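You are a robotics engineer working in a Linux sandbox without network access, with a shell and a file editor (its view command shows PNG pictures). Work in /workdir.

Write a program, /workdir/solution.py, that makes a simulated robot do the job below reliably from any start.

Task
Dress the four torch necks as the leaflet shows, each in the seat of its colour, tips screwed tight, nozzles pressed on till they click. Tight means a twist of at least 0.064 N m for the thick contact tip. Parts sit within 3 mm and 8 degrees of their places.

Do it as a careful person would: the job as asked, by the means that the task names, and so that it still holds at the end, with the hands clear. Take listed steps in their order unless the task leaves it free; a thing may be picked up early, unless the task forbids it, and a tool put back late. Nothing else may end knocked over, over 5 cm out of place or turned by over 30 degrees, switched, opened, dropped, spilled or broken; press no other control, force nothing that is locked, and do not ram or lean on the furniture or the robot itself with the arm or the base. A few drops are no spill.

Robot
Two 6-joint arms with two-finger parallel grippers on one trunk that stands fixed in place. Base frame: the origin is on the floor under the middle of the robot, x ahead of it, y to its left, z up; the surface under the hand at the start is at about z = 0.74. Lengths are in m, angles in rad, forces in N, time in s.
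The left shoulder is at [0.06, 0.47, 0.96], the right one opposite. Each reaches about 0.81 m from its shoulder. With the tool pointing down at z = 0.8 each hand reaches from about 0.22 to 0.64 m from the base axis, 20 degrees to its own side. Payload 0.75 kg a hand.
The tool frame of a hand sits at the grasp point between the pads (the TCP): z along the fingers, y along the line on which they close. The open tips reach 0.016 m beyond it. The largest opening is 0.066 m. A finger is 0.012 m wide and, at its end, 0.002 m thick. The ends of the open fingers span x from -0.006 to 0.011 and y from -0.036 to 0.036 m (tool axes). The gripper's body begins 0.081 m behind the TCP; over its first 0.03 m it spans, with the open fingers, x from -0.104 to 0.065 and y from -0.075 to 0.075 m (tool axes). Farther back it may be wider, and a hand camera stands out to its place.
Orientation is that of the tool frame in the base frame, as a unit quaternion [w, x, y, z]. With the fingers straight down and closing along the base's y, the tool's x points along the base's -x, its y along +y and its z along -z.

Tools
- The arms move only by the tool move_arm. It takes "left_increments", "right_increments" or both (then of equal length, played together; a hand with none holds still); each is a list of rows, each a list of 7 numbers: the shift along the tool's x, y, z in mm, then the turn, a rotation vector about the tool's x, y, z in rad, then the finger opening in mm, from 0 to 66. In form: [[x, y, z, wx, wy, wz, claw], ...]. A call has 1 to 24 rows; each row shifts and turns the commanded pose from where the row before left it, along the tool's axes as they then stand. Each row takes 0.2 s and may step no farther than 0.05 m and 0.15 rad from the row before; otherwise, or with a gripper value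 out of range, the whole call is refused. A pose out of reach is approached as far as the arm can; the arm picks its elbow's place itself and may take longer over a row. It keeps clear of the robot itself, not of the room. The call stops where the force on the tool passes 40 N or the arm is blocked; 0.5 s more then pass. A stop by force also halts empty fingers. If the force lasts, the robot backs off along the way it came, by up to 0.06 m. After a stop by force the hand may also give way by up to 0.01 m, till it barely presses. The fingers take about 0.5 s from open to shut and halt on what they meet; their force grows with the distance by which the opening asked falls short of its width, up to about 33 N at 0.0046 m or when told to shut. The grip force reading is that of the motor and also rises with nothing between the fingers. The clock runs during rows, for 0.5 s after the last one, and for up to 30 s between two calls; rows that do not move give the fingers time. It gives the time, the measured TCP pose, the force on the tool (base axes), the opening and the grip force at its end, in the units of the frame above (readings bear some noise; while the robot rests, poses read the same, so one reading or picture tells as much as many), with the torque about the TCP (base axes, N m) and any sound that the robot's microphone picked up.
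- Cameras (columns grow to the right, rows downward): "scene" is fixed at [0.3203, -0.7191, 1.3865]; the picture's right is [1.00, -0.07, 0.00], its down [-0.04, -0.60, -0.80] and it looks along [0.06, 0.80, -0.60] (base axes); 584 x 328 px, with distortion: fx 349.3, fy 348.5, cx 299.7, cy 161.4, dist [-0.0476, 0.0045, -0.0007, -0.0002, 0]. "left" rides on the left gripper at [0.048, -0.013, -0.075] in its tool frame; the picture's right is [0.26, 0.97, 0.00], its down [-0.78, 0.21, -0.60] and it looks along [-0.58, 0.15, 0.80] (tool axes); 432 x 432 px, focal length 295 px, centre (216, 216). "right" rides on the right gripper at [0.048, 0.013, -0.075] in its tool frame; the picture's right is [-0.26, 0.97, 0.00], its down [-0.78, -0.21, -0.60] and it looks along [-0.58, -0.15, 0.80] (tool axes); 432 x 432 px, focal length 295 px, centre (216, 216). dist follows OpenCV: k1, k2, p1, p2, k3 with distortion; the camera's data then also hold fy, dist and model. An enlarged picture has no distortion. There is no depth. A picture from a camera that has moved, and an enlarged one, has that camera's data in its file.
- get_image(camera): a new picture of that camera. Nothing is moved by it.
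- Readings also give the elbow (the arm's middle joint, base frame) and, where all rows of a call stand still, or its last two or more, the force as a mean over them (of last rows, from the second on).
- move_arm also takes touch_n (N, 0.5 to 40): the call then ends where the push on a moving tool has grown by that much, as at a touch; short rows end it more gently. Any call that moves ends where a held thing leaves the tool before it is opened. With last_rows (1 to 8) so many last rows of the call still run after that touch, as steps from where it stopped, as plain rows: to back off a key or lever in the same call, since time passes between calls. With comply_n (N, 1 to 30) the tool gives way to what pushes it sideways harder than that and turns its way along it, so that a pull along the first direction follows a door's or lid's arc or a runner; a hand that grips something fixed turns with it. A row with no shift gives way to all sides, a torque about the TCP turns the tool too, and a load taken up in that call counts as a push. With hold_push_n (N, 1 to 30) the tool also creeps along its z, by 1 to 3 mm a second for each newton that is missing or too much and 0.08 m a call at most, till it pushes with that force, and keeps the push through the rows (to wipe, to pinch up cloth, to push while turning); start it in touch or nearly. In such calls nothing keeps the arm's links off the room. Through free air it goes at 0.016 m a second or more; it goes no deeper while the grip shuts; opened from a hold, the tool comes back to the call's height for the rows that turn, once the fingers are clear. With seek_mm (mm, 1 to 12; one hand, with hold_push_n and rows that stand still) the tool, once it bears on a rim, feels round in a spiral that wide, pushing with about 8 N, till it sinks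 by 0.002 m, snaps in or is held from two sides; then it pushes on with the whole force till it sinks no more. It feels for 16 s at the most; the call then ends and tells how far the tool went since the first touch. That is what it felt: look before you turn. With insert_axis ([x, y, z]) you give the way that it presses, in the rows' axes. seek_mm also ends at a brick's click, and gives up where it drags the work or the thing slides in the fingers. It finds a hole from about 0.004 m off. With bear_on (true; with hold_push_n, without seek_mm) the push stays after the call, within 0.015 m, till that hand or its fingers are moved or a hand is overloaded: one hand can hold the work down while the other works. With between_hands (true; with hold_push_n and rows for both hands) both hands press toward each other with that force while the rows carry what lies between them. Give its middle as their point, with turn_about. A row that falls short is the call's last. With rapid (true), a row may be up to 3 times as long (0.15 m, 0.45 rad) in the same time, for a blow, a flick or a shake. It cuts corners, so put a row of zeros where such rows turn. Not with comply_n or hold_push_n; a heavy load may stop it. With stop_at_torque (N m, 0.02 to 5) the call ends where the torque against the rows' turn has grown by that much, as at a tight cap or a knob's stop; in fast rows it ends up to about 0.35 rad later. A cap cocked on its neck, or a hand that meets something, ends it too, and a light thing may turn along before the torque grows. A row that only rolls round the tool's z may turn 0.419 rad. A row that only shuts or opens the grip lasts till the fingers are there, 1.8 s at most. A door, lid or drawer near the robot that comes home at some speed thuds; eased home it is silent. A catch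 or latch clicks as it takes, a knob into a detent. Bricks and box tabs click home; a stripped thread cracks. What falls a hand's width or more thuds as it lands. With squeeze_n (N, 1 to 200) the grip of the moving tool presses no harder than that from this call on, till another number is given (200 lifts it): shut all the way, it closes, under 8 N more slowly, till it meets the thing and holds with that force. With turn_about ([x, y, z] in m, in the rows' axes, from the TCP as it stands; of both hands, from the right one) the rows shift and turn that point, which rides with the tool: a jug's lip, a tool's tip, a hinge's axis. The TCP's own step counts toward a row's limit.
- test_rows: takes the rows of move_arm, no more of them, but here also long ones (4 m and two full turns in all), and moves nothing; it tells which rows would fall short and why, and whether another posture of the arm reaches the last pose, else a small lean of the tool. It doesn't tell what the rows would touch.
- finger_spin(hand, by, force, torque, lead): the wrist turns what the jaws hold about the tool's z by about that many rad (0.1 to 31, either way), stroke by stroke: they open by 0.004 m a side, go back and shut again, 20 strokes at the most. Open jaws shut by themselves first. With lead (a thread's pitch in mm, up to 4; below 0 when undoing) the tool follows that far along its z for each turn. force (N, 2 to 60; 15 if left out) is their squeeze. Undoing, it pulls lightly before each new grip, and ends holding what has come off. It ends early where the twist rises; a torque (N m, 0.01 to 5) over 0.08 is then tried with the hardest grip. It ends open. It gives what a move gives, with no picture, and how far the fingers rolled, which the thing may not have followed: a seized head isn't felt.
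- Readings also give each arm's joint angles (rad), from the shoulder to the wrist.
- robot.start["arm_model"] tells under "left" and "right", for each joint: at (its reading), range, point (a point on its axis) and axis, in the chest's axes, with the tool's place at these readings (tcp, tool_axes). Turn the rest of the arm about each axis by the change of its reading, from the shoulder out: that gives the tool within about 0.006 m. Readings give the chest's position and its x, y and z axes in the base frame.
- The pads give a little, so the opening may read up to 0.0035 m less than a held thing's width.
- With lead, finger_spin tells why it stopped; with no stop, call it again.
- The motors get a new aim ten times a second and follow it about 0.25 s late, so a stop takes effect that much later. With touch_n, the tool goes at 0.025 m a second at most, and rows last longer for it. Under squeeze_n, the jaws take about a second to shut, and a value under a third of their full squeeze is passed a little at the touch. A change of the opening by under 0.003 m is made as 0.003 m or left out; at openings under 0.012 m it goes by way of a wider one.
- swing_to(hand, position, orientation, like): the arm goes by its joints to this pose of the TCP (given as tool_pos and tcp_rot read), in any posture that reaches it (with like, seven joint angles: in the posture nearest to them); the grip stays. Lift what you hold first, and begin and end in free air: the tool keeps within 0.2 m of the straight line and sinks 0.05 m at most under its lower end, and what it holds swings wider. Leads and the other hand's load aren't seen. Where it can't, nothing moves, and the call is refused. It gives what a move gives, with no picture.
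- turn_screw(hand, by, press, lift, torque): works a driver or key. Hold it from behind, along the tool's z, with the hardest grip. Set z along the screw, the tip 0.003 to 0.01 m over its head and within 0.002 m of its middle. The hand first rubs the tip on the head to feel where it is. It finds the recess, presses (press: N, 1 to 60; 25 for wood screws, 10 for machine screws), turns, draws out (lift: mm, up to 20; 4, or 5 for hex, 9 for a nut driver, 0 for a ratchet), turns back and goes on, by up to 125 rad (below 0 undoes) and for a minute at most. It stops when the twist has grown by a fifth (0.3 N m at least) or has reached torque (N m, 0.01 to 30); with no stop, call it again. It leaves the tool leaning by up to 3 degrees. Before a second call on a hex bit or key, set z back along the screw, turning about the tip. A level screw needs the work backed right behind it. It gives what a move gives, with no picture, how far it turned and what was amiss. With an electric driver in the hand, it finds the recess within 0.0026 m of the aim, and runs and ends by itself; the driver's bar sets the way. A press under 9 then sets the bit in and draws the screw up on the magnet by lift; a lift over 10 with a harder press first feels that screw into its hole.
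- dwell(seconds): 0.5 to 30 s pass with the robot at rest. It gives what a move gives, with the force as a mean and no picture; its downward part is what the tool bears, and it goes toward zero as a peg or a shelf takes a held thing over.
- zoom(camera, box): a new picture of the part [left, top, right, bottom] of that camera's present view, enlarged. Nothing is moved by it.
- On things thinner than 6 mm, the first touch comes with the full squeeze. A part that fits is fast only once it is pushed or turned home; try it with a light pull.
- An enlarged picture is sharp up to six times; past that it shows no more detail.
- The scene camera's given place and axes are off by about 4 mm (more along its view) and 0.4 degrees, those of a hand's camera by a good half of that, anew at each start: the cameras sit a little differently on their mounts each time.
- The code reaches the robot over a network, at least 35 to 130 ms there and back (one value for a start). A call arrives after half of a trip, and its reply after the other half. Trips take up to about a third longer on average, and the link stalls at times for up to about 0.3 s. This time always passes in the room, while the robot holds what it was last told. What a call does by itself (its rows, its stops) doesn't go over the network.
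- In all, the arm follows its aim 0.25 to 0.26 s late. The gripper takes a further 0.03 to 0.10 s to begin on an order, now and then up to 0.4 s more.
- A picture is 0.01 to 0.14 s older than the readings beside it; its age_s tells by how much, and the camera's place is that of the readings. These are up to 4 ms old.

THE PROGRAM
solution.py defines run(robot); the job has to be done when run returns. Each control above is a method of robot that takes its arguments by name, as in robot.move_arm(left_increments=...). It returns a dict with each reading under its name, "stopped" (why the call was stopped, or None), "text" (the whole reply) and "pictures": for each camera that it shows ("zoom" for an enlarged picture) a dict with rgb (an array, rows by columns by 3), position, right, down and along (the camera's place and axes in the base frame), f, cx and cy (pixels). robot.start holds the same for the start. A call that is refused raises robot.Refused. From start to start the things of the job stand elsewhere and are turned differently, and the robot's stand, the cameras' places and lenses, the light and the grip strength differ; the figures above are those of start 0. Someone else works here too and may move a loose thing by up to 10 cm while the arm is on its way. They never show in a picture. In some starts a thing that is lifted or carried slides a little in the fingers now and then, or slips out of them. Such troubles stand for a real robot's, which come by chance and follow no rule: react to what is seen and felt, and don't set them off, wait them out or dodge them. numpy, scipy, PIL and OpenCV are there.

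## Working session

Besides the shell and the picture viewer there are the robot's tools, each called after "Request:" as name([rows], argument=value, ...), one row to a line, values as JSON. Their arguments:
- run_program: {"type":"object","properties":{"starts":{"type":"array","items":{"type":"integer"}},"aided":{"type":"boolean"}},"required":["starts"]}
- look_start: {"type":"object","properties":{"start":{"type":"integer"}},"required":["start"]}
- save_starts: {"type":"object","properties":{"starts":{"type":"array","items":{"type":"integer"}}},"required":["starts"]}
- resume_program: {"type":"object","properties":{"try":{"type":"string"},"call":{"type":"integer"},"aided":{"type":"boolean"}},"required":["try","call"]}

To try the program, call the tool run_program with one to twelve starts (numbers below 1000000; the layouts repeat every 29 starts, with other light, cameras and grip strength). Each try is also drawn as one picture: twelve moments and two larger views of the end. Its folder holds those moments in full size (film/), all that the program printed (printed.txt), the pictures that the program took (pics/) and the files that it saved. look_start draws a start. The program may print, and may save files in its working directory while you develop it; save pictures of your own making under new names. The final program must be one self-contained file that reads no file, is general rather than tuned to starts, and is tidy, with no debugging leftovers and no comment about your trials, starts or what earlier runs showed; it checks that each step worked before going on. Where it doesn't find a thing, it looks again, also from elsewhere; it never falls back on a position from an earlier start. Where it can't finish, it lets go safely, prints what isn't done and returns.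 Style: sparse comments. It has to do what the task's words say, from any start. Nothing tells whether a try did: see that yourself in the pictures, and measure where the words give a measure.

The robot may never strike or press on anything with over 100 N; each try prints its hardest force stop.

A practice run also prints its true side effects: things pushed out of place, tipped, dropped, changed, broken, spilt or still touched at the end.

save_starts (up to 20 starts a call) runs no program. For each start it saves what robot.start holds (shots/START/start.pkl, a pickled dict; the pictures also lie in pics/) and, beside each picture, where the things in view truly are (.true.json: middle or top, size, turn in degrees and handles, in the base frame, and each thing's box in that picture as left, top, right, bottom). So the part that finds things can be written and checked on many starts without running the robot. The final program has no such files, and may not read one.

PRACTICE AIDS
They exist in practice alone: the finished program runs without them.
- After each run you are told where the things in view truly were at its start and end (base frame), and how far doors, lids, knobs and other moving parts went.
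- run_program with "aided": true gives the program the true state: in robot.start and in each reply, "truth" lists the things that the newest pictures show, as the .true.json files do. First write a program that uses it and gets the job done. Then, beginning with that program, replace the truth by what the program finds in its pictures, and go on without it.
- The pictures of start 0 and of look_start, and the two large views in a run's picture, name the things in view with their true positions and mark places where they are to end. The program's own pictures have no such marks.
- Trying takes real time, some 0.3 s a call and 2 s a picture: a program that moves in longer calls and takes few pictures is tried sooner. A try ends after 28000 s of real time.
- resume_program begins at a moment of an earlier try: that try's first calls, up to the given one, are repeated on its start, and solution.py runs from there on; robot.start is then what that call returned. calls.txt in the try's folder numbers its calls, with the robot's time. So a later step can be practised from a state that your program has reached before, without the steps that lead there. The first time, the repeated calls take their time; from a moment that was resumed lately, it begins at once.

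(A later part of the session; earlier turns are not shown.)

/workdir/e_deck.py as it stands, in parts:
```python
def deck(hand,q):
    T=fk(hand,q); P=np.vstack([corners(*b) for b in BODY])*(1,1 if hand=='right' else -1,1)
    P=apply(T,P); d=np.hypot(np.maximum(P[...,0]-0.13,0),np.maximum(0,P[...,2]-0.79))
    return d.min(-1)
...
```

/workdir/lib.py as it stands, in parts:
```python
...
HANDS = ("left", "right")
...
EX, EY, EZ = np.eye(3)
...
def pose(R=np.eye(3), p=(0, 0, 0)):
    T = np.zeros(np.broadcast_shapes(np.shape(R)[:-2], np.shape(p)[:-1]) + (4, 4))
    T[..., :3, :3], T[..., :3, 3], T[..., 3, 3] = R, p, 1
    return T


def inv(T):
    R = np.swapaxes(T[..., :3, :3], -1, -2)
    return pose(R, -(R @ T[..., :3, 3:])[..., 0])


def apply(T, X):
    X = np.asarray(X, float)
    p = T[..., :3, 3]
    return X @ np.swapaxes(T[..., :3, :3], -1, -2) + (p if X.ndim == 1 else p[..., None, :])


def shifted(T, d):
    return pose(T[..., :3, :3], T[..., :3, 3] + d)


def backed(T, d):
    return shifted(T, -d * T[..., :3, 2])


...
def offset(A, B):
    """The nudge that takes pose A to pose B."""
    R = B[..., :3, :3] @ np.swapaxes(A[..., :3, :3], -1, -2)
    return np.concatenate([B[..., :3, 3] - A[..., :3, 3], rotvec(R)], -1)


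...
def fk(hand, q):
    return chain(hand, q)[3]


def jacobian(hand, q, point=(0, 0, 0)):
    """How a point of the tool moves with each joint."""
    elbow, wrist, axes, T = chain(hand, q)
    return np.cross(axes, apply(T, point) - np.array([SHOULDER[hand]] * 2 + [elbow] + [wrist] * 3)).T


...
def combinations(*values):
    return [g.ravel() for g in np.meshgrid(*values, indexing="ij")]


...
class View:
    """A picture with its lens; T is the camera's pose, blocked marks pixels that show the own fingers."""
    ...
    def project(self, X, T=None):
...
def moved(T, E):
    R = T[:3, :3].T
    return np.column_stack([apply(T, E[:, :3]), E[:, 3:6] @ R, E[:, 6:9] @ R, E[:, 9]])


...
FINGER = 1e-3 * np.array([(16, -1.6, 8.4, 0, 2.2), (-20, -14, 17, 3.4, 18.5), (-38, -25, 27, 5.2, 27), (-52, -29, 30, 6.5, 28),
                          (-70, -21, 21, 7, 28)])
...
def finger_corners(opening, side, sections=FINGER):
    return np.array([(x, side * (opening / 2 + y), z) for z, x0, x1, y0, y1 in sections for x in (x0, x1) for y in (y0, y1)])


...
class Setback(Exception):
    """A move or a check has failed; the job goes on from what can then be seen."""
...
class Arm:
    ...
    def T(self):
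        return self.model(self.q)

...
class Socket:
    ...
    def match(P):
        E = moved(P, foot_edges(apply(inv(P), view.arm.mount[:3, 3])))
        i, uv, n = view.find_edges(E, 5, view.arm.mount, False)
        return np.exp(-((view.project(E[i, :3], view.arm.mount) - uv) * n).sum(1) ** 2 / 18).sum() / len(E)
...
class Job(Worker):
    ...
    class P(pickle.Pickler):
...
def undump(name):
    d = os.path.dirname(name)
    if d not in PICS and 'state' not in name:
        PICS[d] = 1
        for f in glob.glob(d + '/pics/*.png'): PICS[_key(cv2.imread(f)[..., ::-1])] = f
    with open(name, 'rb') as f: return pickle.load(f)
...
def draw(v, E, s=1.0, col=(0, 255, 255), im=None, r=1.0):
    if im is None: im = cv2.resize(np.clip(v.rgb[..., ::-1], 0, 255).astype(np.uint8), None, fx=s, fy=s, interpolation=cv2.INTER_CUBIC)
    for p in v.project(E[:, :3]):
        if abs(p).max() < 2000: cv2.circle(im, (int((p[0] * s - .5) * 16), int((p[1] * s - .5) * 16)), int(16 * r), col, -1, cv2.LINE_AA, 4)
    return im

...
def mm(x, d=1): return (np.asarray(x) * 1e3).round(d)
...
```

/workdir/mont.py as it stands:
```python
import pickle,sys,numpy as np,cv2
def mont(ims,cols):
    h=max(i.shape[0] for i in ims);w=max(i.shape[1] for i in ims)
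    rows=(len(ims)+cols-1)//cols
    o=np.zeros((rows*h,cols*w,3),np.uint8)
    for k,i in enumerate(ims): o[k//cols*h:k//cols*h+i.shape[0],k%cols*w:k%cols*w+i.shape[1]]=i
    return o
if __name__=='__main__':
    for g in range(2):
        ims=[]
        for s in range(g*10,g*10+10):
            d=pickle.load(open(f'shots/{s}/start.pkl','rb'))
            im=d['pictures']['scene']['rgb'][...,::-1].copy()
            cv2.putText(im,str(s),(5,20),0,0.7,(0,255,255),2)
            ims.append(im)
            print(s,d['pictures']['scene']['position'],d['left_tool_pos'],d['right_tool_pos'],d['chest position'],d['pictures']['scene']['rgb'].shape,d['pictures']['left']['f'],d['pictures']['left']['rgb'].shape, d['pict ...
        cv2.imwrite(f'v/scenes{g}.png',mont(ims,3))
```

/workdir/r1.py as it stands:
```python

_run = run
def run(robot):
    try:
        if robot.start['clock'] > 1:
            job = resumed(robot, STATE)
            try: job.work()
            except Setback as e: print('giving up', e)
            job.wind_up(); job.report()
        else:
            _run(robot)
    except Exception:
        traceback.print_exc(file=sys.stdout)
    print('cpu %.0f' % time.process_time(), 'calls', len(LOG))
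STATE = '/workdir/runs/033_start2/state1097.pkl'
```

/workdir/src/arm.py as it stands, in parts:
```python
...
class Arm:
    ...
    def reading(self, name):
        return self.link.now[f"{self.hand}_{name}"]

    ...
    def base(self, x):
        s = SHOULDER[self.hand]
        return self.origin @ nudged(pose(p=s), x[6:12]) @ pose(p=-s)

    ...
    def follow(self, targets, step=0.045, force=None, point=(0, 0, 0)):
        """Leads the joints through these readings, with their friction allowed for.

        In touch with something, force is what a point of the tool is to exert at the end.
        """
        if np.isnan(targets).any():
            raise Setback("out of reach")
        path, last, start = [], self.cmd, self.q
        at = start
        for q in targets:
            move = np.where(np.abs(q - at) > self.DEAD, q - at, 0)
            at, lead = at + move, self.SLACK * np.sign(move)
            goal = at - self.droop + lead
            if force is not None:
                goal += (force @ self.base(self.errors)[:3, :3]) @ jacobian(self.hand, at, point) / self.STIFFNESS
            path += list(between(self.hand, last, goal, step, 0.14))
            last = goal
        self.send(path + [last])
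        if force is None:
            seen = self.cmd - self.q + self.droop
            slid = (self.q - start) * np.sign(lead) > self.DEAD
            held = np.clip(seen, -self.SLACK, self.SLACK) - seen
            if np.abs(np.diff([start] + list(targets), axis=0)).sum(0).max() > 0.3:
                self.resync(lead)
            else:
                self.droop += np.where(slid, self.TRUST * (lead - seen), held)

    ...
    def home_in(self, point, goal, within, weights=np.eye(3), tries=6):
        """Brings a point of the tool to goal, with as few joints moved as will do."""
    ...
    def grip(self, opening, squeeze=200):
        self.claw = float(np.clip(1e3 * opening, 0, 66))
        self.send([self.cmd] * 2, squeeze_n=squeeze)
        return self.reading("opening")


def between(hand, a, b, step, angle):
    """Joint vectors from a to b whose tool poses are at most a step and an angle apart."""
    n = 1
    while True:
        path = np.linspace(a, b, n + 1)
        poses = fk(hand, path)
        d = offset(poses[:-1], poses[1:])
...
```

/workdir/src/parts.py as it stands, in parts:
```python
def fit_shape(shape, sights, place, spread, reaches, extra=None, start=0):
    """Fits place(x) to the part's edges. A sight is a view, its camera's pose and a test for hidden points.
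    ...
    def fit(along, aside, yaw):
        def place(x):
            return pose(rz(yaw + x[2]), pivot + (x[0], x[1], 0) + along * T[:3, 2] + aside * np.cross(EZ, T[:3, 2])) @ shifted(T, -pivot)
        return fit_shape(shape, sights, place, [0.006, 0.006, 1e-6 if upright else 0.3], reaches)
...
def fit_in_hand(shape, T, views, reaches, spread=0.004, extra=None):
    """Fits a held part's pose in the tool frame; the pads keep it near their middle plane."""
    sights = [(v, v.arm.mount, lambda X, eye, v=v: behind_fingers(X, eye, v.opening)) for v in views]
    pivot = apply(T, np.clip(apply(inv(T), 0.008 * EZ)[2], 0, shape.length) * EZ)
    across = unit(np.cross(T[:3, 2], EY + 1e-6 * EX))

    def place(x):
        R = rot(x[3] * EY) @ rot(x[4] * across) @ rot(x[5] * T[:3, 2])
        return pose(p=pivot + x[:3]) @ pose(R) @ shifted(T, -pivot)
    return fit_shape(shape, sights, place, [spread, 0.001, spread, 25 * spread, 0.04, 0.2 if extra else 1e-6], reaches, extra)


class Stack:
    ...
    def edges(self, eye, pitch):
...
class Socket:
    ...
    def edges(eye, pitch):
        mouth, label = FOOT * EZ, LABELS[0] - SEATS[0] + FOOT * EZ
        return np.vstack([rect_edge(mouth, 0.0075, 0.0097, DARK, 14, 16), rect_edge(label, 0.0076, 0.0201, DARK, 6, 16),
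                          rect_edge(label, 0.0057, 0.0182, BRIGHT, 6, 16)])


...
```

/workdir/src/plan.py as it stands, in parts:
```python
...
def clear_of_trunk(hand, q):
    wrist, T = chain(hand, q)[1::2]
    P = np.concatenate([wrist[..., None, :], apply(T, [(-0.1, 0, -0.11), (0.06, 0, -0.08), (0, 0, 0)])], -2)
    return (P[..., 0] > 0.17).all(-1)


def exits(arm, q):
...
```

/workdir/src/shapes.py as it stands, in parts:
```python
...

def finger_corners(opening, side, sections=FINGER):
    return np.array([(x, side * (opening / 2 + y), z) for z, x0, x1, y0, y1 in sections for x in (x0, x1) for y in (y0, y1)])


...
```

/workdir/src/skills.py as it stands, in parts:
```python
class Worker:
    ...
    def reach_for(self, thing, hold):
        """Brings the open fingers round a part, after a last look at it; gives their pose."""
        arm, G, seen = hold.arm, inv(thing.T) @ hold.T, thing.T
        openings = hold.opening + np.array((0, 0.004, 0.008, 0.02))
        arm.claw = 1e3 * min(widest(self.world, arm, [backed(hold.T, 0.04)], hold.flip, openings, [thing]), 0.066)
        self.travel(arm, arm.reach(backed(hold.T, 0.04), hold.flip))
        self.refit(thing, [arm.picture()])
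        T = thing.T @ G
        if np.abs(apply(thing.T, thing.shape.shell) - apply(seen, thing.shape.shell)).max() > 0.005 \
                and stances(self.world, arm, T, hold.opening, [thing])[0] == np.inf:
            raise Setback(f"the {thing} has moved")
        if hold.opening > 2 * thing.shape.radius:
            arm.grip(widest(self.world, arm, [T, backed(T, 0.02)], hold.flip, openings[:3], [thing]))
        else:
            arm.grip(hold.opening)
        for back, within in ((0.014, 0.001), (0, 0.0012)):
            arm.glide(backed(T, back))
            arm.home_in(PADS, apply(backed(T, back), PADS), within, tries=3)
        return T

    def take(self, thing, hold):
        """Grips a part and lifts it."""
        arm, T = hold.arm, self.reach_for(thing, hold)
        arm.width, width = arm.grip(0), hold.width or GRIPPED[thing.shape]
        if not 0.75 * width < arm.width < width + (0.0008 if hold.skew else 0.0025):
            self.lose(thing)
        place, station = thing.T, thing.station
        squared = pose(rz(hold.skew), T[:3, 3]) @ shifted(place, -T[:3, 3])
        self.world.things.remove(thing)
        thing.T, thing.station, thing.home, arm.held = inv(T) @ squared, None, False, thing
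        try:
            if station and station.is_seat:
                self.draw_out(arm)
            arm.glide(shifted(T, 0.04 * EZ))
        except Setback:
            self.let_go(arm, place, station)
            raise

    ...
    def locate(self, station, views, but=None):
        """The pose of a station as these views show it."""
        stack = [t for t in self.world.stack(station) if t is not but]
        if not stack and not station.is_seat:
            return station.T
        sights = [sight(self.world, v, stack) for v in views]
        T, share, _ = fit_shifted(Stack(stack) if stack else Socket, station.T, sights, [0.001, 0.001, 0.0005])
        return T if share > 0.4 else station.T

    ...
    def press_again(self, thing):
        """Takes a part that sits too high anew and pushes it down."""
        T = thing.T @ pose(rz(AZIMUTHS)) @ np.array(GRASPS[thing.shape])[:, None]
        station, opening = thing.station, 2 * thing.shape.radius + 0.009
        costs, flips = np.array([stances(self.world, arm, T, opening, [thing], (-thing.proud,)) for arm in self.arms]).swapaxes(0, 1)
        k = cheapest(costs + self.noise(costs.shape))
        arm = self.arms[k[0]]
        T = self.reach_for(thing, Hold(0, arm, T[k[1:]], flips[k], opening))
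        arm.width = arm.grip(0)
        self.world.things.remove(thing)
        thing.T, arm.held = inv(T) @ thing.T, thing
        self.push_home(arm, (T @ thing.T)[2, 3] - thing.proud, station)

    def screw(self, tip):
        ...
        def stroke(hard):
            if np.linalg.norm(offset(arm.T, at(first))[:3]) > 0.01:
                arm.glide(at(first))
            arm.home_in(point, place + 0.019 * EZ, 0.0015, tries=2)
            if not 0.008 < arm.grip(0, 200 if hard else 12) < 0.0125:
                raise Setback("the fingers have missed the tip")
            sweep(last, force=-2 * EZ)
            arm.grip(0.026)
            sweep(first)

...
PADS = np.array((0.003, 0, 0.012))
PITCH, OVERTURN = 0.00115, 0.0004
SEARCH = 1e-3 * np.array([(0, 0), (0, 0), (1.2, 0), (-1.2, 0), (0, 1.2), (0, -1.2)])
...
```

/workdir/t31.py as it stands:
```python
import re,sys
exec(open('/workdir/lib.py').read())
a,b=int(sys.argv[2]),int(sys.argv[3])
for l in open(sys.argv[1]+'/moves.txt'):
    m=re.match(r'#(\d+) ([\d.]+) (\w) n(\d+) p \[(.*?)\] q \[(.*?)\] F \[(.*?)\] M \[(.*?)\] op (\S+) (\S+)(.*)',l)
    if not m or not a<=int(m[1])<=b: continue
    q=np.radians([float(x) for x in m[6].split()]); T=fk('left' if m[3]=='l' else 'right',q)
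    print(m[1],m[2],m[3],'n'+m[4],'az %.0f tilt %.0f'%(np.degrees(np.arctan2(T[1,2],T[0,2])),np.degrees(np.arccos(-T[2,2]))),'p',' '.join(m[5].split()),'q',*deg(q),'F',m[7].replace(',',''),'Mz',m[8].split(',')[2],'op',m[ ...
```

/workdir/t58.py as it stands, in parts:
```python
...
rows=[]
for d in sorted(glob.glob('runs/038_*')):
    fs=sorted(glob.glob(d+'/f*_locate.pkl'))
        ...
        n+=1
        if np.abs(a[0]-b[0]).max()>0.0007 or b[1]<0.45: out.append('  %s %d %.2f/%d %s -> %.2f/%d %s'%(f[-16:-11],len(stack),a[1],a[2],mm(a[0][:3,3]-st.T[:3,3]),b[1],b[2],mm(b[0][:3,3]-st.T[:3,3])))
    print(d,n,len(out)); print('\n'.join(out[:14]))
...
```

View /workdir/v/a.jpg

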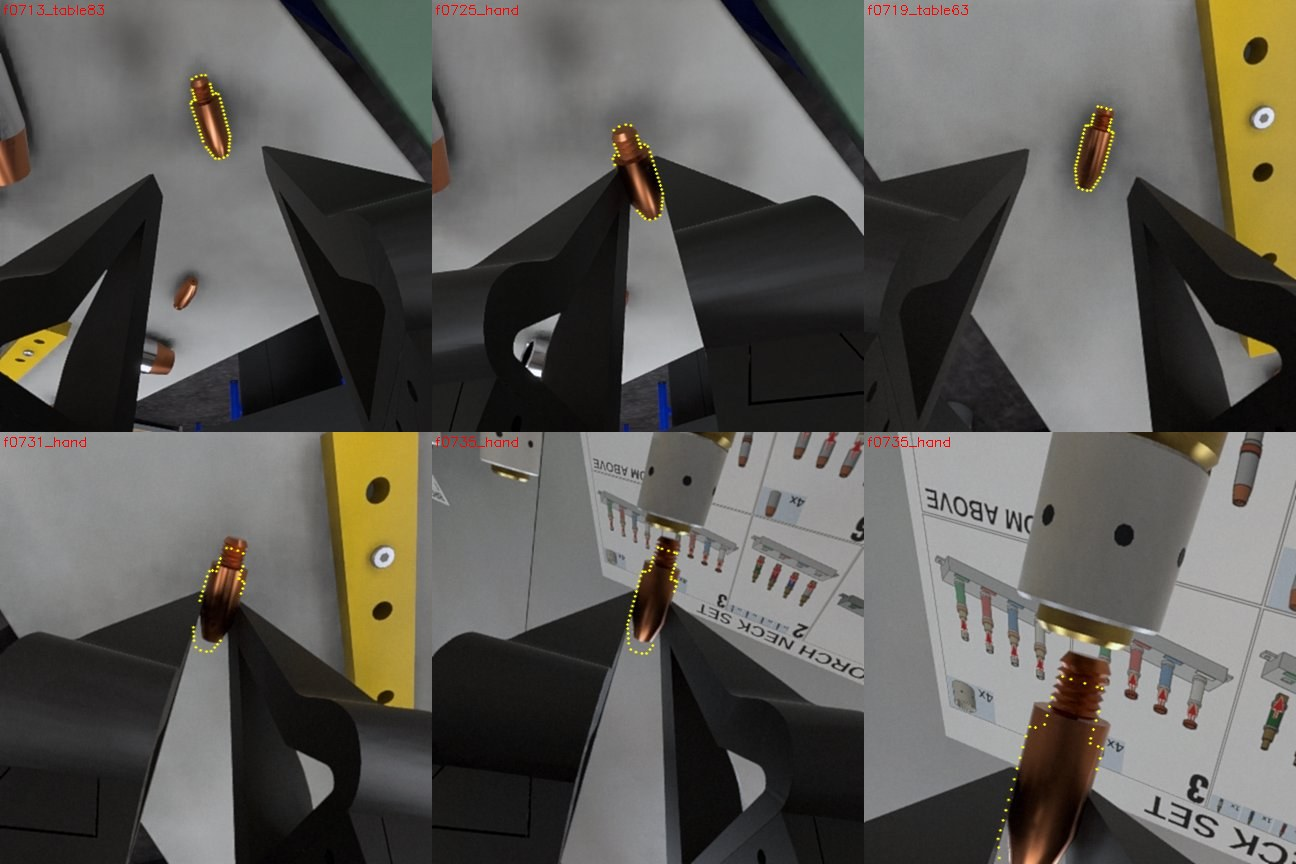

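```bash
cd /workdir && cat > t64.py <<'E'
import re
exec(open('/workdir/lib.py').read())
rows=[]
for d in sorted(glob.glob('runs/03[68]_*')):
    M={}
    for l in open(d+'/moves.txt'):
        m=re.match(r'#(\d+) ([\d.]+) (\w) n(\d+) p \[(.*?)\] q \[(.*?)\] F \[(.*?)\] M \[(.*?)\] op (\S+) (\S+)(.*)',l)
        if m: M[int(m[1])]=m
    N=open(d+'/notes.txt').read().splitlines()
    for i,l in enumerate(N):
        m=re.match(r'#(\d+) \d+ TAKE tip \[(.*?)\] (\w+) cost (\S+) tilt (\d+) az (\S+) op (\d+) skew (\S+)',l)
        if not m: continue
        w=next((x for x in N[i+1:i+6] if 'width' in x),None); h=next((x for x in N[i+1:i+8] if 'hand tip' in x),'')
        if not w: continue
        k=int(w[1:].split()[0]); c=max(j for j in M if j<k and float(M[j][10])>15) if any(j<k and j>int(m[1]) and float(M[j][10])>15 for j in M) else None
        if c is None: continue
        p=M[max(j for j in M if j<c)]; q=np.radians([float(x) for x in p[6].split()]); T=fk(m[3],q); T[:3,3]=np.array([float(x) for x in p[5].split()])*1e-3
        F=np.vstack([finger_corners(float(p[9]),s,FINGER[:1]) for s in (-1,1)]); z=apply(T,F)[:,2].min()
        rows.append((z,'%s #%d %s xy %s tilt %s op %.1f z %.1f Fz %s gf %s | %s'%(d[5:],c,m[3][0],' '.join(m[2].split()[:2]),m[5],float(p[9])*1e3,z*1e3-740,p[7].split(',')[2],p[10],' '.join(h.split()[4:8]))))
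for z,s in sorted(rows): print(s)
E
python t64.py
```

```text
038_start1 #1290 l xy 82. 187. tilt 27 op 50.5 z -0.5 Fz  0.5 gf 0.0 | 0.92/79 [-0.5 0.3 0.2
038_start13 #1140 l xy -52. 79. tilt 16 op 30.7 z -0.2 Fz  5.1 gf 0.0 | 0.94/69 [ -0. -1.8
038_start7 #1154 l xy -42. 191. tilt 5 op 26.9 z 0.1 Fz  -3.3 gf 0.0 | 0.90/63 [ 1.3 -0.4
038_start16 #946 r xy -66. -69. tilt 35 op 18.9 z 0.3 Fz  2.5 gf 0.5 | 0.99/67 [ -1.1 -0.2
038_start4 #1068 l xy -110. 145. tilt 10 op 26.8 z 0.3 Fz  1.5 gf 0.1 | 0.97/64 [ -0.9 0.5
036_start4 #743 r xy -212. 68. tilt 5 op 26.5 z 0.4 Fz  2.5 gf 0.0 | 0.95/60 [-0.9 -0.2 0.1
036_start4 #1247 r xy -213. 26. tilt 5 op 26.8 z 0.4 Fz  2.4 gf 0.0 | 0.98/61 [-0.7 0.1 0.8
036_start4 #1329 r xy -213. 28. tilt 5 op 26.8 z 0.5 Fz  2.2 gf 0.0 | 0.98/61 [-0.7 0. 0.8
038_start13 #961 r xy -164. -175. tilt 5 op 27.0 z 0.5 Fz  1.7 gf 0.0 | 0.95/57 [-0.8 -0.3 0.1
038_start13 #624 l xy -206. 122. tilt 5 op 26.7 z 0.6 Fz  2.7 gf 0.0 | 0.93/61 [-1. 0.1 0.3
038_start13 #1168 l xy -213. 88. tilt 10 op 27.0 z 0.6 Fz  -2.8 gf 0.1 | 0.97/66 [ -0.9 0.2
036_start4 #1401 r xy -210. 24. tilt 10 op 26.8 z 0.7 Fz  1.9 gf 0.0 | 0.47/55 [ 1.5 -0.8
036_start0 #565 r xy -182. -174. tilt 5 op 27.0 z 0.7 Fz  2.5 gf 0.1 | 0.92/62 [ -0.4 -0.3
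038_start1 #1161 r xy -178. 28. tilt 10 op 26.6 z 0.8 Fz  -3.5 gf 0.0 | 1.00/67 [ 1.4 -0.4
038_start0 #1368 r xy -116. -149. tilt 5 op 27.4 z 0.8 Fz  1.7 gf 0.0 | 0.97/61 [ -0.4 -0.4
036_start5 #940 l xy 105. 209. tilt 10 op 26.4 z 0.8 Fz  2.7 gf 0.1 | 0.97/64 [ -0.6 0.2
036_start4 #155 r xy 97. -11. tilt 22 op 25.7 z 0.9 Fz  2.3 gf 0.0 | 0.80/51 [-0.1 -0.1 -1.3
038_start4 #112 r xy 97. -11. tilt 22 op 25.5 z 0.9 Fz  1.8 gf 0.0 | 0.74/58 [-0.6 -0.1 0.3
036_start4 #1036 r xy -175. -52. tilt 10 op 26.8 z 0.9 Fz  2.0 gf 0.1 | 0.98/60 [ -2.6 -0.3
038_start16 #1183 r xy 79. -216. tilt 35 op 18.9 z 0.9 Fz  2.5 gf 0.0 | 0.97/65 [-2.3 -0.2 -0.6
038_start7 #835 r xy -102. -181. tilt 5 op 26.9 z 0.9 Fz  1.3 gf 0.1 | 0.98/52 [ 0.7 0.2
038_start5 #985 r xy -153. -209. tilt 10 op 27.0 z 0.9 Fz  -3.1 gf 0.0 | 0.95/59 [ 0.1 -0.3
038_start5 #1177 l xy 105. 208. tilt 10 op 27.0 z 0.9 Fz  2.1 gf 0.3 | 0.94/64 [ -0.2 0.2
038_start4 #643 r xy -95. -152. tilt 5 op 27.0 z 1.0 Fz  2.6 gf 0.1 | 0.97/61 [-1. -0.1 0.5
036_start0 #1012 l xy -233. -43. tilt 5 op 26.6 z 1.0 Fz  -3.4 gf 0.0 | 0.97/62 [ 0.7 0.1
038_start4 #163 r xy 68. 19. tilt 11 op 26.0 z 1.0 Fz  1.5 gf 0.0 | 0.88/57 [ 0.7 -0.1
038_start5 #136 r xy 113. -217. tilt 33 op 49.9 z 1.1 Fz  2.2 gf 0.0 | 0.91/79 [ 1.3 -0.3
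036_start4 #904 r xy -226. -139. tilt 10 op 26.8 z 1.1 Fz  1.7 gf 0.1 | 0.89/62 [ -0.8 -0.4
038_start4 #899 r xy 11. -218. tilt 10 op 26.8 z 1.2 Fz  -2.4 gf 0.1 | 0.94/63 [ -1. -0.
038_start5 #822 r xy 24. -311. tilt 5 op 27.0 z 1.3 Fz  -0.9 gf 0.1 | 0.85/55 [ 0.3 -0.3
036_start1 #134 l xy 82. 187. tilt 33 op 25.6 z 1.4 Fz  -3.6 gf 0.3 | 0.68/41 [-0.6 0.1 0.1
038_start0 #1585 l xy -20. 174. tilt 11 op 50.9 z 1.4 Fz  1.6 gf 0.0 | 0.91/78 [-0.1 0.4 1.1
036_start4 #1451 r xy 85. -35. tilt 11 op 26.0 z 1.4 Fz  -1.4 gf 0.1 | 0.84/56 [-0.4 -0. -0.5
038_start7 #961 l xy 109. 241. tilt 20 op 23.0 z 1.5 Fz  2.2 gf 0.1 | 0.83/58 [-0.4 0.2 -0.8
038_start0 #1604 l xy -215. 10. tilt 5 op 27.0 z 1.5 Fz  1.6 gf 0.0 | 0.95/59 [ 0.4 0.3
038_start0 #1210 l xy -233. -44. tilt 5 op 26.6 z 1.5 Fz  -0.1 gf 0.1 | 0.97/58 [-0.7 0.1 1.7
038_start1 #1022 l xy -113. 315. tilt 5 op 26.8 z 1.5 Fz  1.2 gf 0.1 | 0.96/57 [-0.1 0. -0.6
036_start4 #1472 r xy -216. 27. tilt 10 op 26.8 z 1.6 Fz  3.0 gf 0.1 | 0.98/62 [ -1.7 -0.1
038_start1 #1314 r xy -214. 46. tilt 5 op 26.6 z 1.6 Fz  1.1 gf 0.1 | 0.94/65 [ 1.2 0.
038_start5 #161 l xy -1. 200. tilt 22 op 30.7 z 1.6 Fz  1.5 gf 0.1 | 0.75/72 [-0.1 -1.4 2.4
036_start5 #645 r xy 23. -311. tilt 5 op 26.7 z 1.6 Fz  1.9 gf 0.2 | 0.93/54 [ 0.3 0.1
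038_start5 #682 l xy -173. 8. tilt 5 op 27.0 z 1.6 Fz  1.5 gf 0.1 | 0.97/59 [ -0.7 -0.4
038_start7 #714 l xy -108. 162. tilt 5 op 26.9 z 1.7 Fz  0.4 gf 0.1 | 0.95/61 [ 0.1 -0.
036_start0 #1066 l xy -21. 174. tilt 22 op 17.9 z 1.8 Fz  1.2 gf 0.0 | 0.93/59 [ -0.3 0.2
038_start0 #116 r xy 123. -121. tilt 38 op 25.8 z 1.8 Fz  1.7 gf 0.0 | 0.86/43 [ -0.5 0.2
036_start5 #799 r xy -220. -216. tilt 35 op 27.0 z 1.8 Fz  2.9 gf 0.1 | 0.97/65 [ -0.3 -0.2
036_start4 #625 r xy 11. -217. tilt 5 op 26.8 z 1.9 Fz  1.9 gf 0.1 | 0.98/61 [ 0.3 -0.
038_start0 #1076 r xy -182. -174. tilt 5 op 27.0 z 1.9 Fz  1.7 gf 0.1 | 0.92/61 [-0.5 -0.2 1.7
036_start5 #85 r xy 113. -218. tilt 38 op 29.9 z 1.9 Fz  0.0 gf 0.0 | 0.44/73 [ 1.3 -0.4
036_start4 #134 r xy 66. 11. tilt 5 op 18.2 z 1.9 Fz  1.4 gf 0.0 | 0.84/55 [-1.2 0.1 1.1
038_start1 #767 l xy -181. 311. tilt 5 op 27.0 z 1.9 Fz  -2.5 gf 0.0 | 0.95/59 [ 0.2 0.
036_start0 #89 r xy 122. -122. tilt 38 op 26.2 z 2.1 Fz  2.1 gf 0.3 | 0.93/40 [ -2.2 0.2
038_start4 #756 r xy -226. -139. tilt 10 op 26.5 z 2.1 Fz  -3.5 gf 0.1 | 0.92/64 [ -0.3 -0.4
036_start0 #707 r xy -118. -149. tilt 5 op 26.6 z 2.1 Fz  2.2 gf 0.1 | 0.95/60 [-1.2 0.1 1.9
036_start0 #1085 l xy -199. 127. tilt 5 op 26.6 z 2.6 Fz  -3.4 gf 0.1 | 0.97/62 [ 1.4 -0.2
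038_start16 #599 r xy -215. -109. tilt 5 op 26.7 z 2.8 Fz  -2.0 gf 0.1 | 0.95/65 [ 0.5 -0.5
038_start16 #139 l xy 100. 27. tilt 27 op 26.2 z 3.1 Fz  4.9 gf 0.5 | 0.75/69 [ 0.1 1.6
038_start13 #759 l xy -225. -30. tilt 5 op 26.7 z 3.2 Fz  1.0 gf 0.1 | 0.97/65 [ 1.7 -0.
038_start16 #729 l xy -180. 56. tilt 10 op 25.9 z 3.4 Fz  13.0 gf 0.1 | 0.31/74 [-0.2 1.9 0.7
038_start12 #723 r xy -99. -310. tilt 5 op 27.4 z 5.6 Fz  23.6 gf 1.4 | 0.86/78 [-2. -2.8 4.8
```

```bash
cd /workdir && cat > e_see.py <<'E'

def run(robot):
    s=robot.get_image(camera='scene'); print({k:v for k,v in robot.start.items() if k.endswith(('tool_pos','force','opening'))})
    v=View(s['pictures']['scene']); cv2.imwrite('s0.png',s['pictures']['scene']['rgb'][...,::-1])
    for h in HANDS:
        if robot.start[h+'_tool_pos'][2]<0.8:
            u=v.project(np.array(robot.start[h+'_tool_pos']))
            for k,r in enumerate((30,90)):
                b=[max(u[0]-r,0),max(u[1]-r*1.3,0),min(u[0]+r,583),min(u[1]+r*0.7,327)]
                cv2.imwrite('s%d.png'%(k+1),robot.zoom(camera='scene',box=[float(x) for x in b])['pictures']['zoom']['rgb'][...,::-1])
            cv2.imwrite('s3.png',robot.get_image(camera=h)['pictures'][h]['rgb'][...,::-1])
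E
./mk e_see.py; grep -n -E '^ *(72[0-3]) ' runs/038_start12/calls.txt | cut -c1-150; head -3 runs/038_start12/calls.txt | cut -c1-150
```

```text
720:720 991.4 s move_arm
721:721 992.3 s move_arm
722:722 993.3 s move_arm
723:723 994.5 s move_arm
1 3.0 s move_arm
2 5.8 s move_arm
3 8.6 s move_arm
```

Request:
resume_program(try="038_start12", call=722)

```text
start 12: the program ran to its end; ended at 994 s after 4 calls; force stops 0; side effects: none; picture: runs/040_start12/film.png
truly, at the start (base frame, m): white torch neck middle [0.5, 0.265, 0.811], turned -70.0 degrees; insulator ring middle [0.331, 0.199, 0.745], turned -124.0 degrees; gas diffuser middle [0.584, -0.16, 0.749], turned -42.0 degrees; blue torch neck middle [0.36, 0.265, 0.811], turned -125.0 degrees; insulator ring middle [0.368, 0.061, 0.745], turned -148.0 degrees; gas diffuser middle [0.594, 0.084, 0.749], turned -30.0 degrees; red torch neck middle [0.57, 0.265, 0.811], turned -30.0 degrees; insulator ring middle [0.423, -0.146, 0.745], turned 71.0 degrees; gas diffuser middle [0.298, -0.02, 0.749], turned -70.0 degrees; green torch neck middle [0.43, 0.265, 0.811], turned -90.0 degrees; insulator ring middle [0.29, -0.142, 0.745], turned 150.0 degrees; gas diffuser middle [0.414, 0.157, 0.749], turned 55.0 degrees; thick contact tip middle [0.426, -0.289, 0.746], turned 147.0 degrees; wide gas nozzle middle [0.501, -0.24, 0.754], turned -55.0 degrees; thick contact tip middle [0.354, -0.177, 0.746], turned -71.0 degrees; wide gas nozzle middle [0.509, -0.196, 0.754], turned 132.0 degrees
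truly, at the end (base frame, m): white torch neck middle [0.525, 0.128, 0.819], turned -90.0 degrees; insulator ring middle [0.525, 0.056, 0.842], turned 114.0 degrees; blue torch neck middle [0.525, 0.056, 0.819], turned -90.0 degrees; insulator ring middle [0.525, 0.128, 0.842], turned -159.0 degrees; gas diffuser middle [0.525, -0.089, 0.873], turned -53.0 degrees; red torch neck middle [0.525, -0.016, 0.819], turned -90.0 degrees; green torch neck middle [0.525, -0.088, 0.819], turned 90.0 degrees; insulator ring middle [0.525, -0.016, 0.842], turned 11.0 degrees; gas diffuser middle [0.525, 0.056, 0.873], turned -35.0 degrees; thick contact tip middle [0.426, -0.289, 0.746], turned 147.0 degrees; thick contact tip middle [0.354, -0.177, 0.746], turned -71.0 degrees; wide gas nozzle middle [0.509, -0.196, 0.754], turned 132.0 degrees; wide gas nozzle middle [0.313, 0.107, 0.754], turned -30.0 degrees; thick contact tip middle [0.502, -0.14, 0.747], turned 150.0 degrees; wide gas nozzle middle [0.339, -0.088, 0.754], turned 2.0 degrees; black signal plug middle [0.43, 0.491, 0.747], turned 178.0 degrees
{'left_tool_pos': [0.2744, 0.4688, 1.0496], 'left_ft_force': [1.5, 0.7, 0.2], 'left_opening': 0.0338, 'left_grip_force': 0.1, 'right_tool_pos': [0.4241, -0.2829, 0.756], 'right_ft_force': [-9.0, -7.3, 23.2], 'right_opening': 0.0274, 'right_grip_force': 1.6}
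```

```bash
cd /workdir && python mm.py a 2 1 runs/040_start12/s[0-3].png; cat mm.py | head -20
```

```text
import sys,cv2,glob
from mont import mont
# usage: mm.py out cols scale files...
out,cols,sc=sys.argv[1],int(sys.argv[2]),float(sys.argv[3]); ims=[]
for p in sys.argv[4:]:
    for f in sorted(glob.glob(p)):
        im=cv2.imread(f)
        n=max(1,round(im.shape[1]/im.shape[0])) if f.endswith('jpg') else 1
        w=im.shape[1]//n
        for k in range(n):
            s=cv2.resize(im[:,k*w:(k+1)*w],None,fx=sc*432/im.shape[0],fy=sc*432/im.shape[0],interpolation=cv2.INTER_AREA)
            cv2.putText(s,f.split('/')[-1][:-4],(3,14),0,0.45,(0,0,255),1); ims.append(s)
cv2.imwrite('v/'+out+'.jpg',mont(ims,cols),[1,88])
```

View /workdir/v/a.jpg

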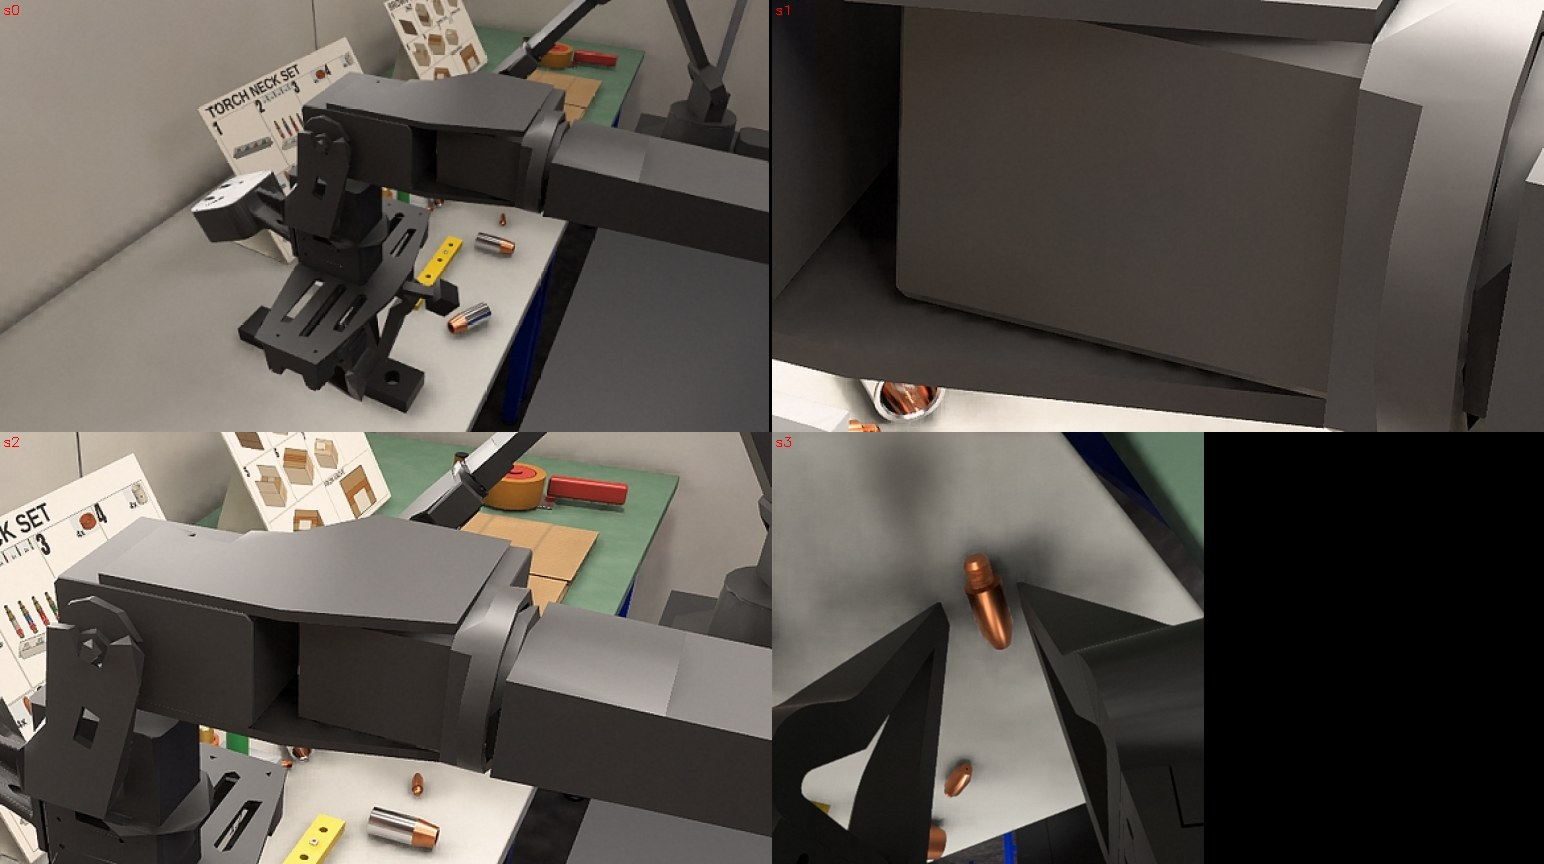

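```bash
cd /workdir && python - <<'E'
def sub(p,a,b):
    s=open(p).read(); assert s.count(a)==1,(p,a,s.count(a)); open(p,'w').write(s.replace(a,b))
sub('src/plan.py','''    P = np.concatenate([wrist[..., None, :], apply(T, [(-0.1, 0, -0.11), (0.06, 0, -0.08), (0, 0, 0)])], -2)
    return (P[..., 0] > 0.17).all(-1)
''','''    P = np.concatenate([wrist[..., None, :], apply(T, [(-0.1, 0, -0.11), (0.06, 0, -0.08), (0, 0, 0)])], -2)
    beyond = np.maximum(apply(T, BALLS[:, :3])[..., ::2] - DECK_EDGE, 0)
    return (P[..., 0] > 0.17).all(-1) & (np.linalg.norm(beyond, axis=-1) > BALLS[:, 3]).all(-1)
''')
sub('src/shapes.py','''

def finger_corners(''','''# Balls round the gripper (centre, radius) that are to stay off the front edge (x, z) of the robot's deck.
BALLS = 1e-3 * np.array([(0, -27, -88, 89), (0, 27, -88, 89), (0, -33, -31, 67), (0, 33, -31, 67), (-94, 0, -123, 63)])
DECK_EDGE = (0.146, 0.823)


def finger_corners(''')
sub('src/arm.py','''        return self.reading("opening")


def between''','''        return self.reading("opening")

    def clamp(self):
        """Shuts the fingers gently, so that the hand can give way, and then with all their force."""
        self.grip(0, 12)
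        return self.grip(0)


def between''')
sub('src/skills.py','arm.width, width = arm.grip(0), hold.width','arm.width, width = arm.clamp(), hold.width')
sub('src/skills.py','''        arm.width = arm.grip(0)
''','''        arm.width = arm.clamp()
''')
sub('src/skills.py','''            if not 0.008 < arm.grip(0, 200 if hard else 12) < 0.0125:''','''            if not 0.008 < (arm.clamp() if hard else arm.grip(0, 12)) < 0.0125:''')
sub('src/skills.py','PITCH, OVERTURN = 0.00115, 0.0004','PITCH, OVERTURN = 0.00115, 0.0006')
sub('src/skills.py','''            arm.home_in(PADS, apply(backed(T, back), PADS), within, tries=3)
        return T
''','''            arm.home_in(PADS, apply(backed(T, back), PADS), within, tries=3)
        if np.linalg.norm((apply(arm.T, PADS) - apply(T, PADS)) / (0.004, 0.004, 0.006)) > 1:
            raise Setback(f"the hand does not get to the {thing}")
        return T
''')
sub('src/skills.py','[0.001, 0.001, 0.0005])','[0.001, 0.001, 0.0006])')
E
python t31.py runs/038_start0 590 612 | cut -c1-150;  grep -E '^#(59|60|61)[0-9] ' runs/038_start0/notes.txt | cut -c1-170
```

```text
590 732.1 r n2 az 21 tilt 50 p -4. -37.4 920.3 q 51 38 74 -48 32 63 F -5.1 -5.6 1.7 Mz  0.02 op 0.0182 33.1   
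593 733.3 r n2 az 21 tilt 49 p -5. -36.9 915.9 q 51 38 74 -48 32 63 F -1.3 -2.2 1.6 Mz  -0.03 op 0.0182 33.1   
594 734.3 r n2 az 21 tilt 49 p -5.2 -37.6 915.4 q 51 38 74 -48 32 64 F -0.2 -0.9 -0.8 Mz  0.01 op 0.0182 33.7   
595 735.6 r n4 az 21 tilt 49 p -4.4 -37.5 908.1 q 51 39 74 -48 31 64 F -0.1 -1.5 3.1 Mz  -0.06 op 0.0182 33.4   
596 736.6 r n2 az 20 tilt 49 p -4.3 -37.6 904.7 q 51 39 74 -49 31 64 F -4.1 -3.7 2.0 Mz  -0.06 op 0.0182 33.6   
597 737.9 r n4 az 21 tilt 50 p -2.4 -35.7 904.5 q 51 40 74 -50 30 66 F -1.6 -1.2 6.5 Mz  -0.05 op 0.0182 32.7   
598 739.1 r n3 az 21 tilt 49 p -4.8 -37.9 915.5 q 51 38 74 -48 32 63 F 4.8 6.3 -2.6 Mz  -0.06 op 0.0182 33.0   
601 740.3 r n2 az 20 tilt 50 p -4.1 -38.2 915.9 q 51 38 75 -49 32 64 F 6.4 7.2 -1.6 Mz  0.0 op 0.0182 33.1   
602 741.2 r n2 az 21 tilt 50 p -4.6 -36.8 916.8 q 52 38 75 -50 31 65 F -0.5 -1.2 2.7 Mz  -0.02 op 0.0182 33.2   
603 742.2 r n2 az 21 tilt 50 p -6.3 -38.1 912.7 q 52 38 75 -49 31 65 F -0.7 -1.2 2.4 Mz  0.03 op 0.0182 32.8   
604 743.1 r n2 az 21 tilt 50 p -5.7 -37.3 914.4 q 52 38 75 -49 31 65 F -2.8 -2.7 -1.0 Mz  0.01 op 0.0182 32.8   
605 744.1 r n2 az 21 tilt 50 p -5.5 -37.1 914.8 q 52 38 75 -49 31 65 F -3.1 -3.8 -0.8 Mz  -0.02 op 0.0182 32.9   
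606 745.0 r n2 az 21 tilt 50 p -5.8 -36.8 914.6 q 52 38 75 -49 31 65 F -0.4 0.7 -0.5 Mz  -0.08 op 0.0182 33.7   
607 746.0 r n2 az 21 tilt 50 p -5.7 -36.8 914.7 q 52 38 75 -49 31 65 F -0.4 0.1 -0.1 Mz  -0.07 op 0.0182 32.9   
608 747.4 r n4 az 20 tilt 49 p -6.1 -38.1 904.8 q 52 39 75 -49 31 65 F -4.1 -5.7 2.9 Mz  0.02 op 0.0182 32.7   
609 748.7 r n4 az 21 tilt 50 p -5.1 -36. 904.4 q 52 39 75 -50 31 66 F -1.1 1.0 6.9 Mz  -0.03 op 0.0182 33.1   
610 749.9 r n3 az 20 tilt 49 p -5.7 -37.9 913.7 q 52 38 74 -47 32 63 F -0.7 0.4 -4.4 Mz  0.05 op 0.0182 33.3   
#592 732   hand diffuser 0.15/268 [  -1.4    0.    -0.5   12.  -215.8  -11.5] 
#592 732   locate target 0.74/329 [0.1 0.5 0.4]
#596 737   sink [ 1.  -0.2 -6.2] F [-4.1, -3.7, 2.0] op 0.0182
#600 739   hand diffuser 0.24/302 [  -3.3   -0.1    2.6  -17.8 -182.6   17.6] 
#600 739   locate target 0.76/272 [0.4 0.5 0.1]
#608 747   sink [-1.1 -0.9 -6. ] F [-4.1, -5.7, 2.9] op 0.0182
#612 750   hand diffuser 0.29/334 [  -2.4    1.2    1.3  -26.5 -246.    24.7] 
#612 750   locate target 0.80/212 [0.6 0.7 0.2]
```

```bash
cd /workdir && python - <<'E'
def sub(p,a,b):
    s=open(p).read(); assert s.count(a)==1,(p,a,s.count(a)); open(p,'w').write(s.replace(a,b))
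sub('src/arm.py','''            at, lead = at + move, self.SLACK * np.sign(move)
            goal = at - self.droop + lead
            if force is not None:
                goal += (force @ self.base(self.errors)[:3, :3]) @ jacobian(self.hand, at, point) / self.STIFFNESS
            path += list(between(self.hand, last, goal, step, 0.14))
            last = goal
''','''            lead = self.SLACK * np.sign(move)
            taut, at = at - self.droop + lead, at + move
            goals = [taut + move]
            if force is not None:
                goals[0] += (force @ self.base(self.errors)[:3, :3]) @ jacobian(self.hand, at, point) / self.STIFFNESS
            elif np.abs(taut - last).max() > 0.003 and np.abs(move).max() > 0.01:
                goals.insert(0, taut)
            for goal in goals:
                path += list(between(self.hand, last, goal, step, 0.14))
                last = goal
''')
sub('src/parts.py','''    return fit_shape(shape, sights, place, [spread, 0.001, spread, 25 * spread, 0.04, 0.2 if extra else 1e-6], reaches, extra)
''','''    def fit(x=0, z=0, swing=0):
        spreads = [spread, 0.001, spread, 25 * spread, 0.04, 0.2 if extra else 1e-6]
        return fit_shape(shape, sights, place, spreads, reaches, extra, (x, 0, z, swing, 0, 0))
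    fits = [fit()]
    if fits[0][1] < 0.6 and not extra:
        fits += map(fit, *combinations((-0.005, 0, 0.005), (-0.005, 0, 0.005), (-0.35, 0, 0.35)))
    return max(fits, key=lambda f: f[1] - 0.002 * np.sum((offset(T, f[0]) * (250, 250, 250, 5, 5, 5)) ** 2))
''')
sub('src/parts.py','''        return pose(p=pivot + x[:3]) @ pose(R) @ shifted(T, -pivot)
''','''        return pose(p=pivot + x[:3]) @ pose(R) @ shifted(T, -pivot)

''')
E
./mk r1.py; cat > t65.py <<'E'
exec(open('off.py').read())
ims=[]
for d in sorted(glob.glob('runs/038_*')):
    N=open(d+'/notes.txt').read().splitlines(); prev=-100; allsh=[]
    for l in N:
        w=l.split()
        if len(w)>4 and w[2]=='hand' and 'yaw' not in l:
            k=int(w[0][1:]); sh=float(w[4].split('/')[0]); allsh.append(sh)
            if sh<0.6 and k>prev+25 and w[3]!='neck':
                prev=k
                shape,T,views,wd=undump(d+'/f%04d_hand.pkl'%k); t=time.time()
                r=fit_in_hand(shape,T,views,(5,2.5,1,0.5))
                print(d[9:],k,shape.name,sh,'-> %.2f/%d'%r[1:],mm(offset(T,r[0]),0),'%.1fs'%(time.time()-t))
                v=views[0]; v.T=v.arm.mount; E=moved(r[0],shape.edges(apply(inv(r[0]),v.T[:3,3]),0.002)); im=draw(v,E,r=0.8); u=v.project(apply(r[0],shape.length/2*EZ)).astype(int).clip(110,322)
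                im=im[u[1]-110:u[1]+110,u[0]-110:u[0]+110].copy(); cv2.putText(im,'%s %d %.2f'%(d[14:],k,r[1]),(2,12),0,0.45,(0,0,255)); ims.append(im)
    print(d,np.percentile(allsh,[0,5,25,50]))
cv2.imwrite('v/a.jpg',mont(ims[:42],7))
E
python t65.py
```

```text
start0 89 nozzle 0.54 -> 0.69/216 [  3.  -1.  -3.  -3. -12.  -5.] 0.6s
start0 548 diffuser 0.59 -> 0.59/170 [ 0.  0. -0.  2.  4. -1.] 0.5s
start0 588 diffuser 0.11 -> 0.34/136 [ -5.  -2.  -4.  42.  26. -41.] 0.4s
start0 625 diffuser 0.22 -> 0.51/162 [ -6.  -0.  -1.  45. 194. -47.] 1.0s
start0 651 diffuser 0.17 -> 0.49/138 [ -3.  -1.  -6.  26. 284. -24.] 1.0s
start0 681 diffuser 0.24 -> 0.36/229 [ -0.   2.  -9. -18. 192.  17.] 1.0s
start0 716 diffuser 0.25 -> 0.47/92 [ -6.  -1.  -4.  37. 300. -46.] 1.0s
start0 747 diffuser 0.24 -> 0.61/109 [ -5.  -0.  -5.  -0. 218.   0.] 0.9s
start0 780 diffuser 0.2 -> 0.60/88 [ -4.  -2.  -5.  40. 327. -62.] 0.9s
start0 928 diffuser 0.59 -> 0.67/79 [ -1.   0.   2.   5.  57. -25.] 0.4s
start0 970 diffuser 0.58 -> 0.83/65 [-1.  0.  3.  3. 28. -5.] 0.0s
start0 1014 diffuser 0.43 -> 0.61/82 [-1.  0.  3. -4. 73. 20.] 0.4s
start0 1041 diffuser 0.59 -> 0.68/80 [ 1.  0. -2.  1. 73. -2.] 0.4s
start0 1752 nozzle 0.56 -> 0.58/225 [ 2. -0. -2. -0. 14. -5.] 0.6s
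start0 1786 nozzle 0.44 -> 0.72/428 [ 2.  0. -3.  0.  7.  0.] 1.1s
runs/038_start0 [0.11   0.1935 0.2825 0.695 ]
start1 170 nozzle 0.36 -> 0.66/197 [  -8.    0.   11.   -5. -151.    9.] 0.0s
runs/038_start1 [0.36 0.63 0.73 0.86]
start12 593 diffuser 0.42 -> 0.64/174 [ -1.  -1.   5. -10.  73.   3.] 0.6s
start12 681 diffuser 0.37 -> 0.61/164 [ -1.  -1.   5. -16.  82.   9.] 0.5s
runs/038_start12 [0.37   0.5055 0.7525 0.865 ]
start13 146 nozzle 0.5 -> 0.62/208 [  2.  -1.  -3. -10.   7. -11.] 0.6s
start13 488 diffuser 0.55 -> 0.58/179 [-0. -0.  0. -7.  3.  3.] 0.6s
start13 542 diffuser 0.59 -> 0.59/177 [-0. -0.  0. -2. -3.  1.] 0.6s
start13 1522 nozzle 0.5 -> 0.66/320 [ 3.  0. -3.  0.  6.  5.] 1.0s
start13 1551 nozzle 0.54 -> 0.71/325 [ 0.  0. -7.  0. 64. -1.] 1.0s
runs/038_start13 [0.48   0.5225 0.6925 0.81  ]
start16 471 diffuser 0.52 -> 0.57/171 [  0.   0.   0. -10.  18.   4.] 0.5s
start16 541 diffuser 0.56 -> 0.58/178 [-0.  0.  0.  3.  3. -1.] 0.5s
start16 731 tip 0.31 -> 0.79/78 [  0.   0.   4.   6.  81. -75.] 0.0s
start16 758 tip 0.34 -> 0.85/162 [   1.    0.    7.   14. -118.  -71.] 0.0s
start16 793 tip 0.34 -> 0.81/160 [ -0.   0.   7.  13. -55. -75.] 0.0s
start16 1365 nozzle 0.58 -> 0.71/226 [ -1.  -0.   1.   1. -11.  -5.] 0.0s
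start16 1499 nozzle 0.36 -> 0.66/206 [ -3.   0.  11.   4. -70. -11.] 0.0s
runs/038_start16 [0.21  0.302 0.52  0.73 ]
start4 584 diffuser 0.56 -> 0.59/174 [-0. -0.  0.  0.  3. -0.] 0.6s
start4 1272 nozzle 0.53 -> 0.83/408 [ 2.  1. -2.  1.  5. 14.] 1.2s
runs/038_start4 [0.42  0.511 0.68  0.85 ]
start5 627 diffuser 0.48 -> 0.55/187 [ -1.   0.   2.  17. -23.  -6.] 0.6s
start5 999 tip 0.59 -> 0.64/122 [   2.   -0.    0.    1. -122.  -20.] 0.7s
runs/038_start5 [0.44   0.5725 0.7275 0.82  ]
start7 592 diffuser 0.57 -> 0.68/173 [-0.  0.  1.  4. 12. -1.] 0.6s
start7 1371 nozzle 0.58 -> 0.69/393 [  2.   0.  -1.   0. -15.   4.] 1.1s
runs/038_start7 [0.57 0.62 0.7  0.85]
```

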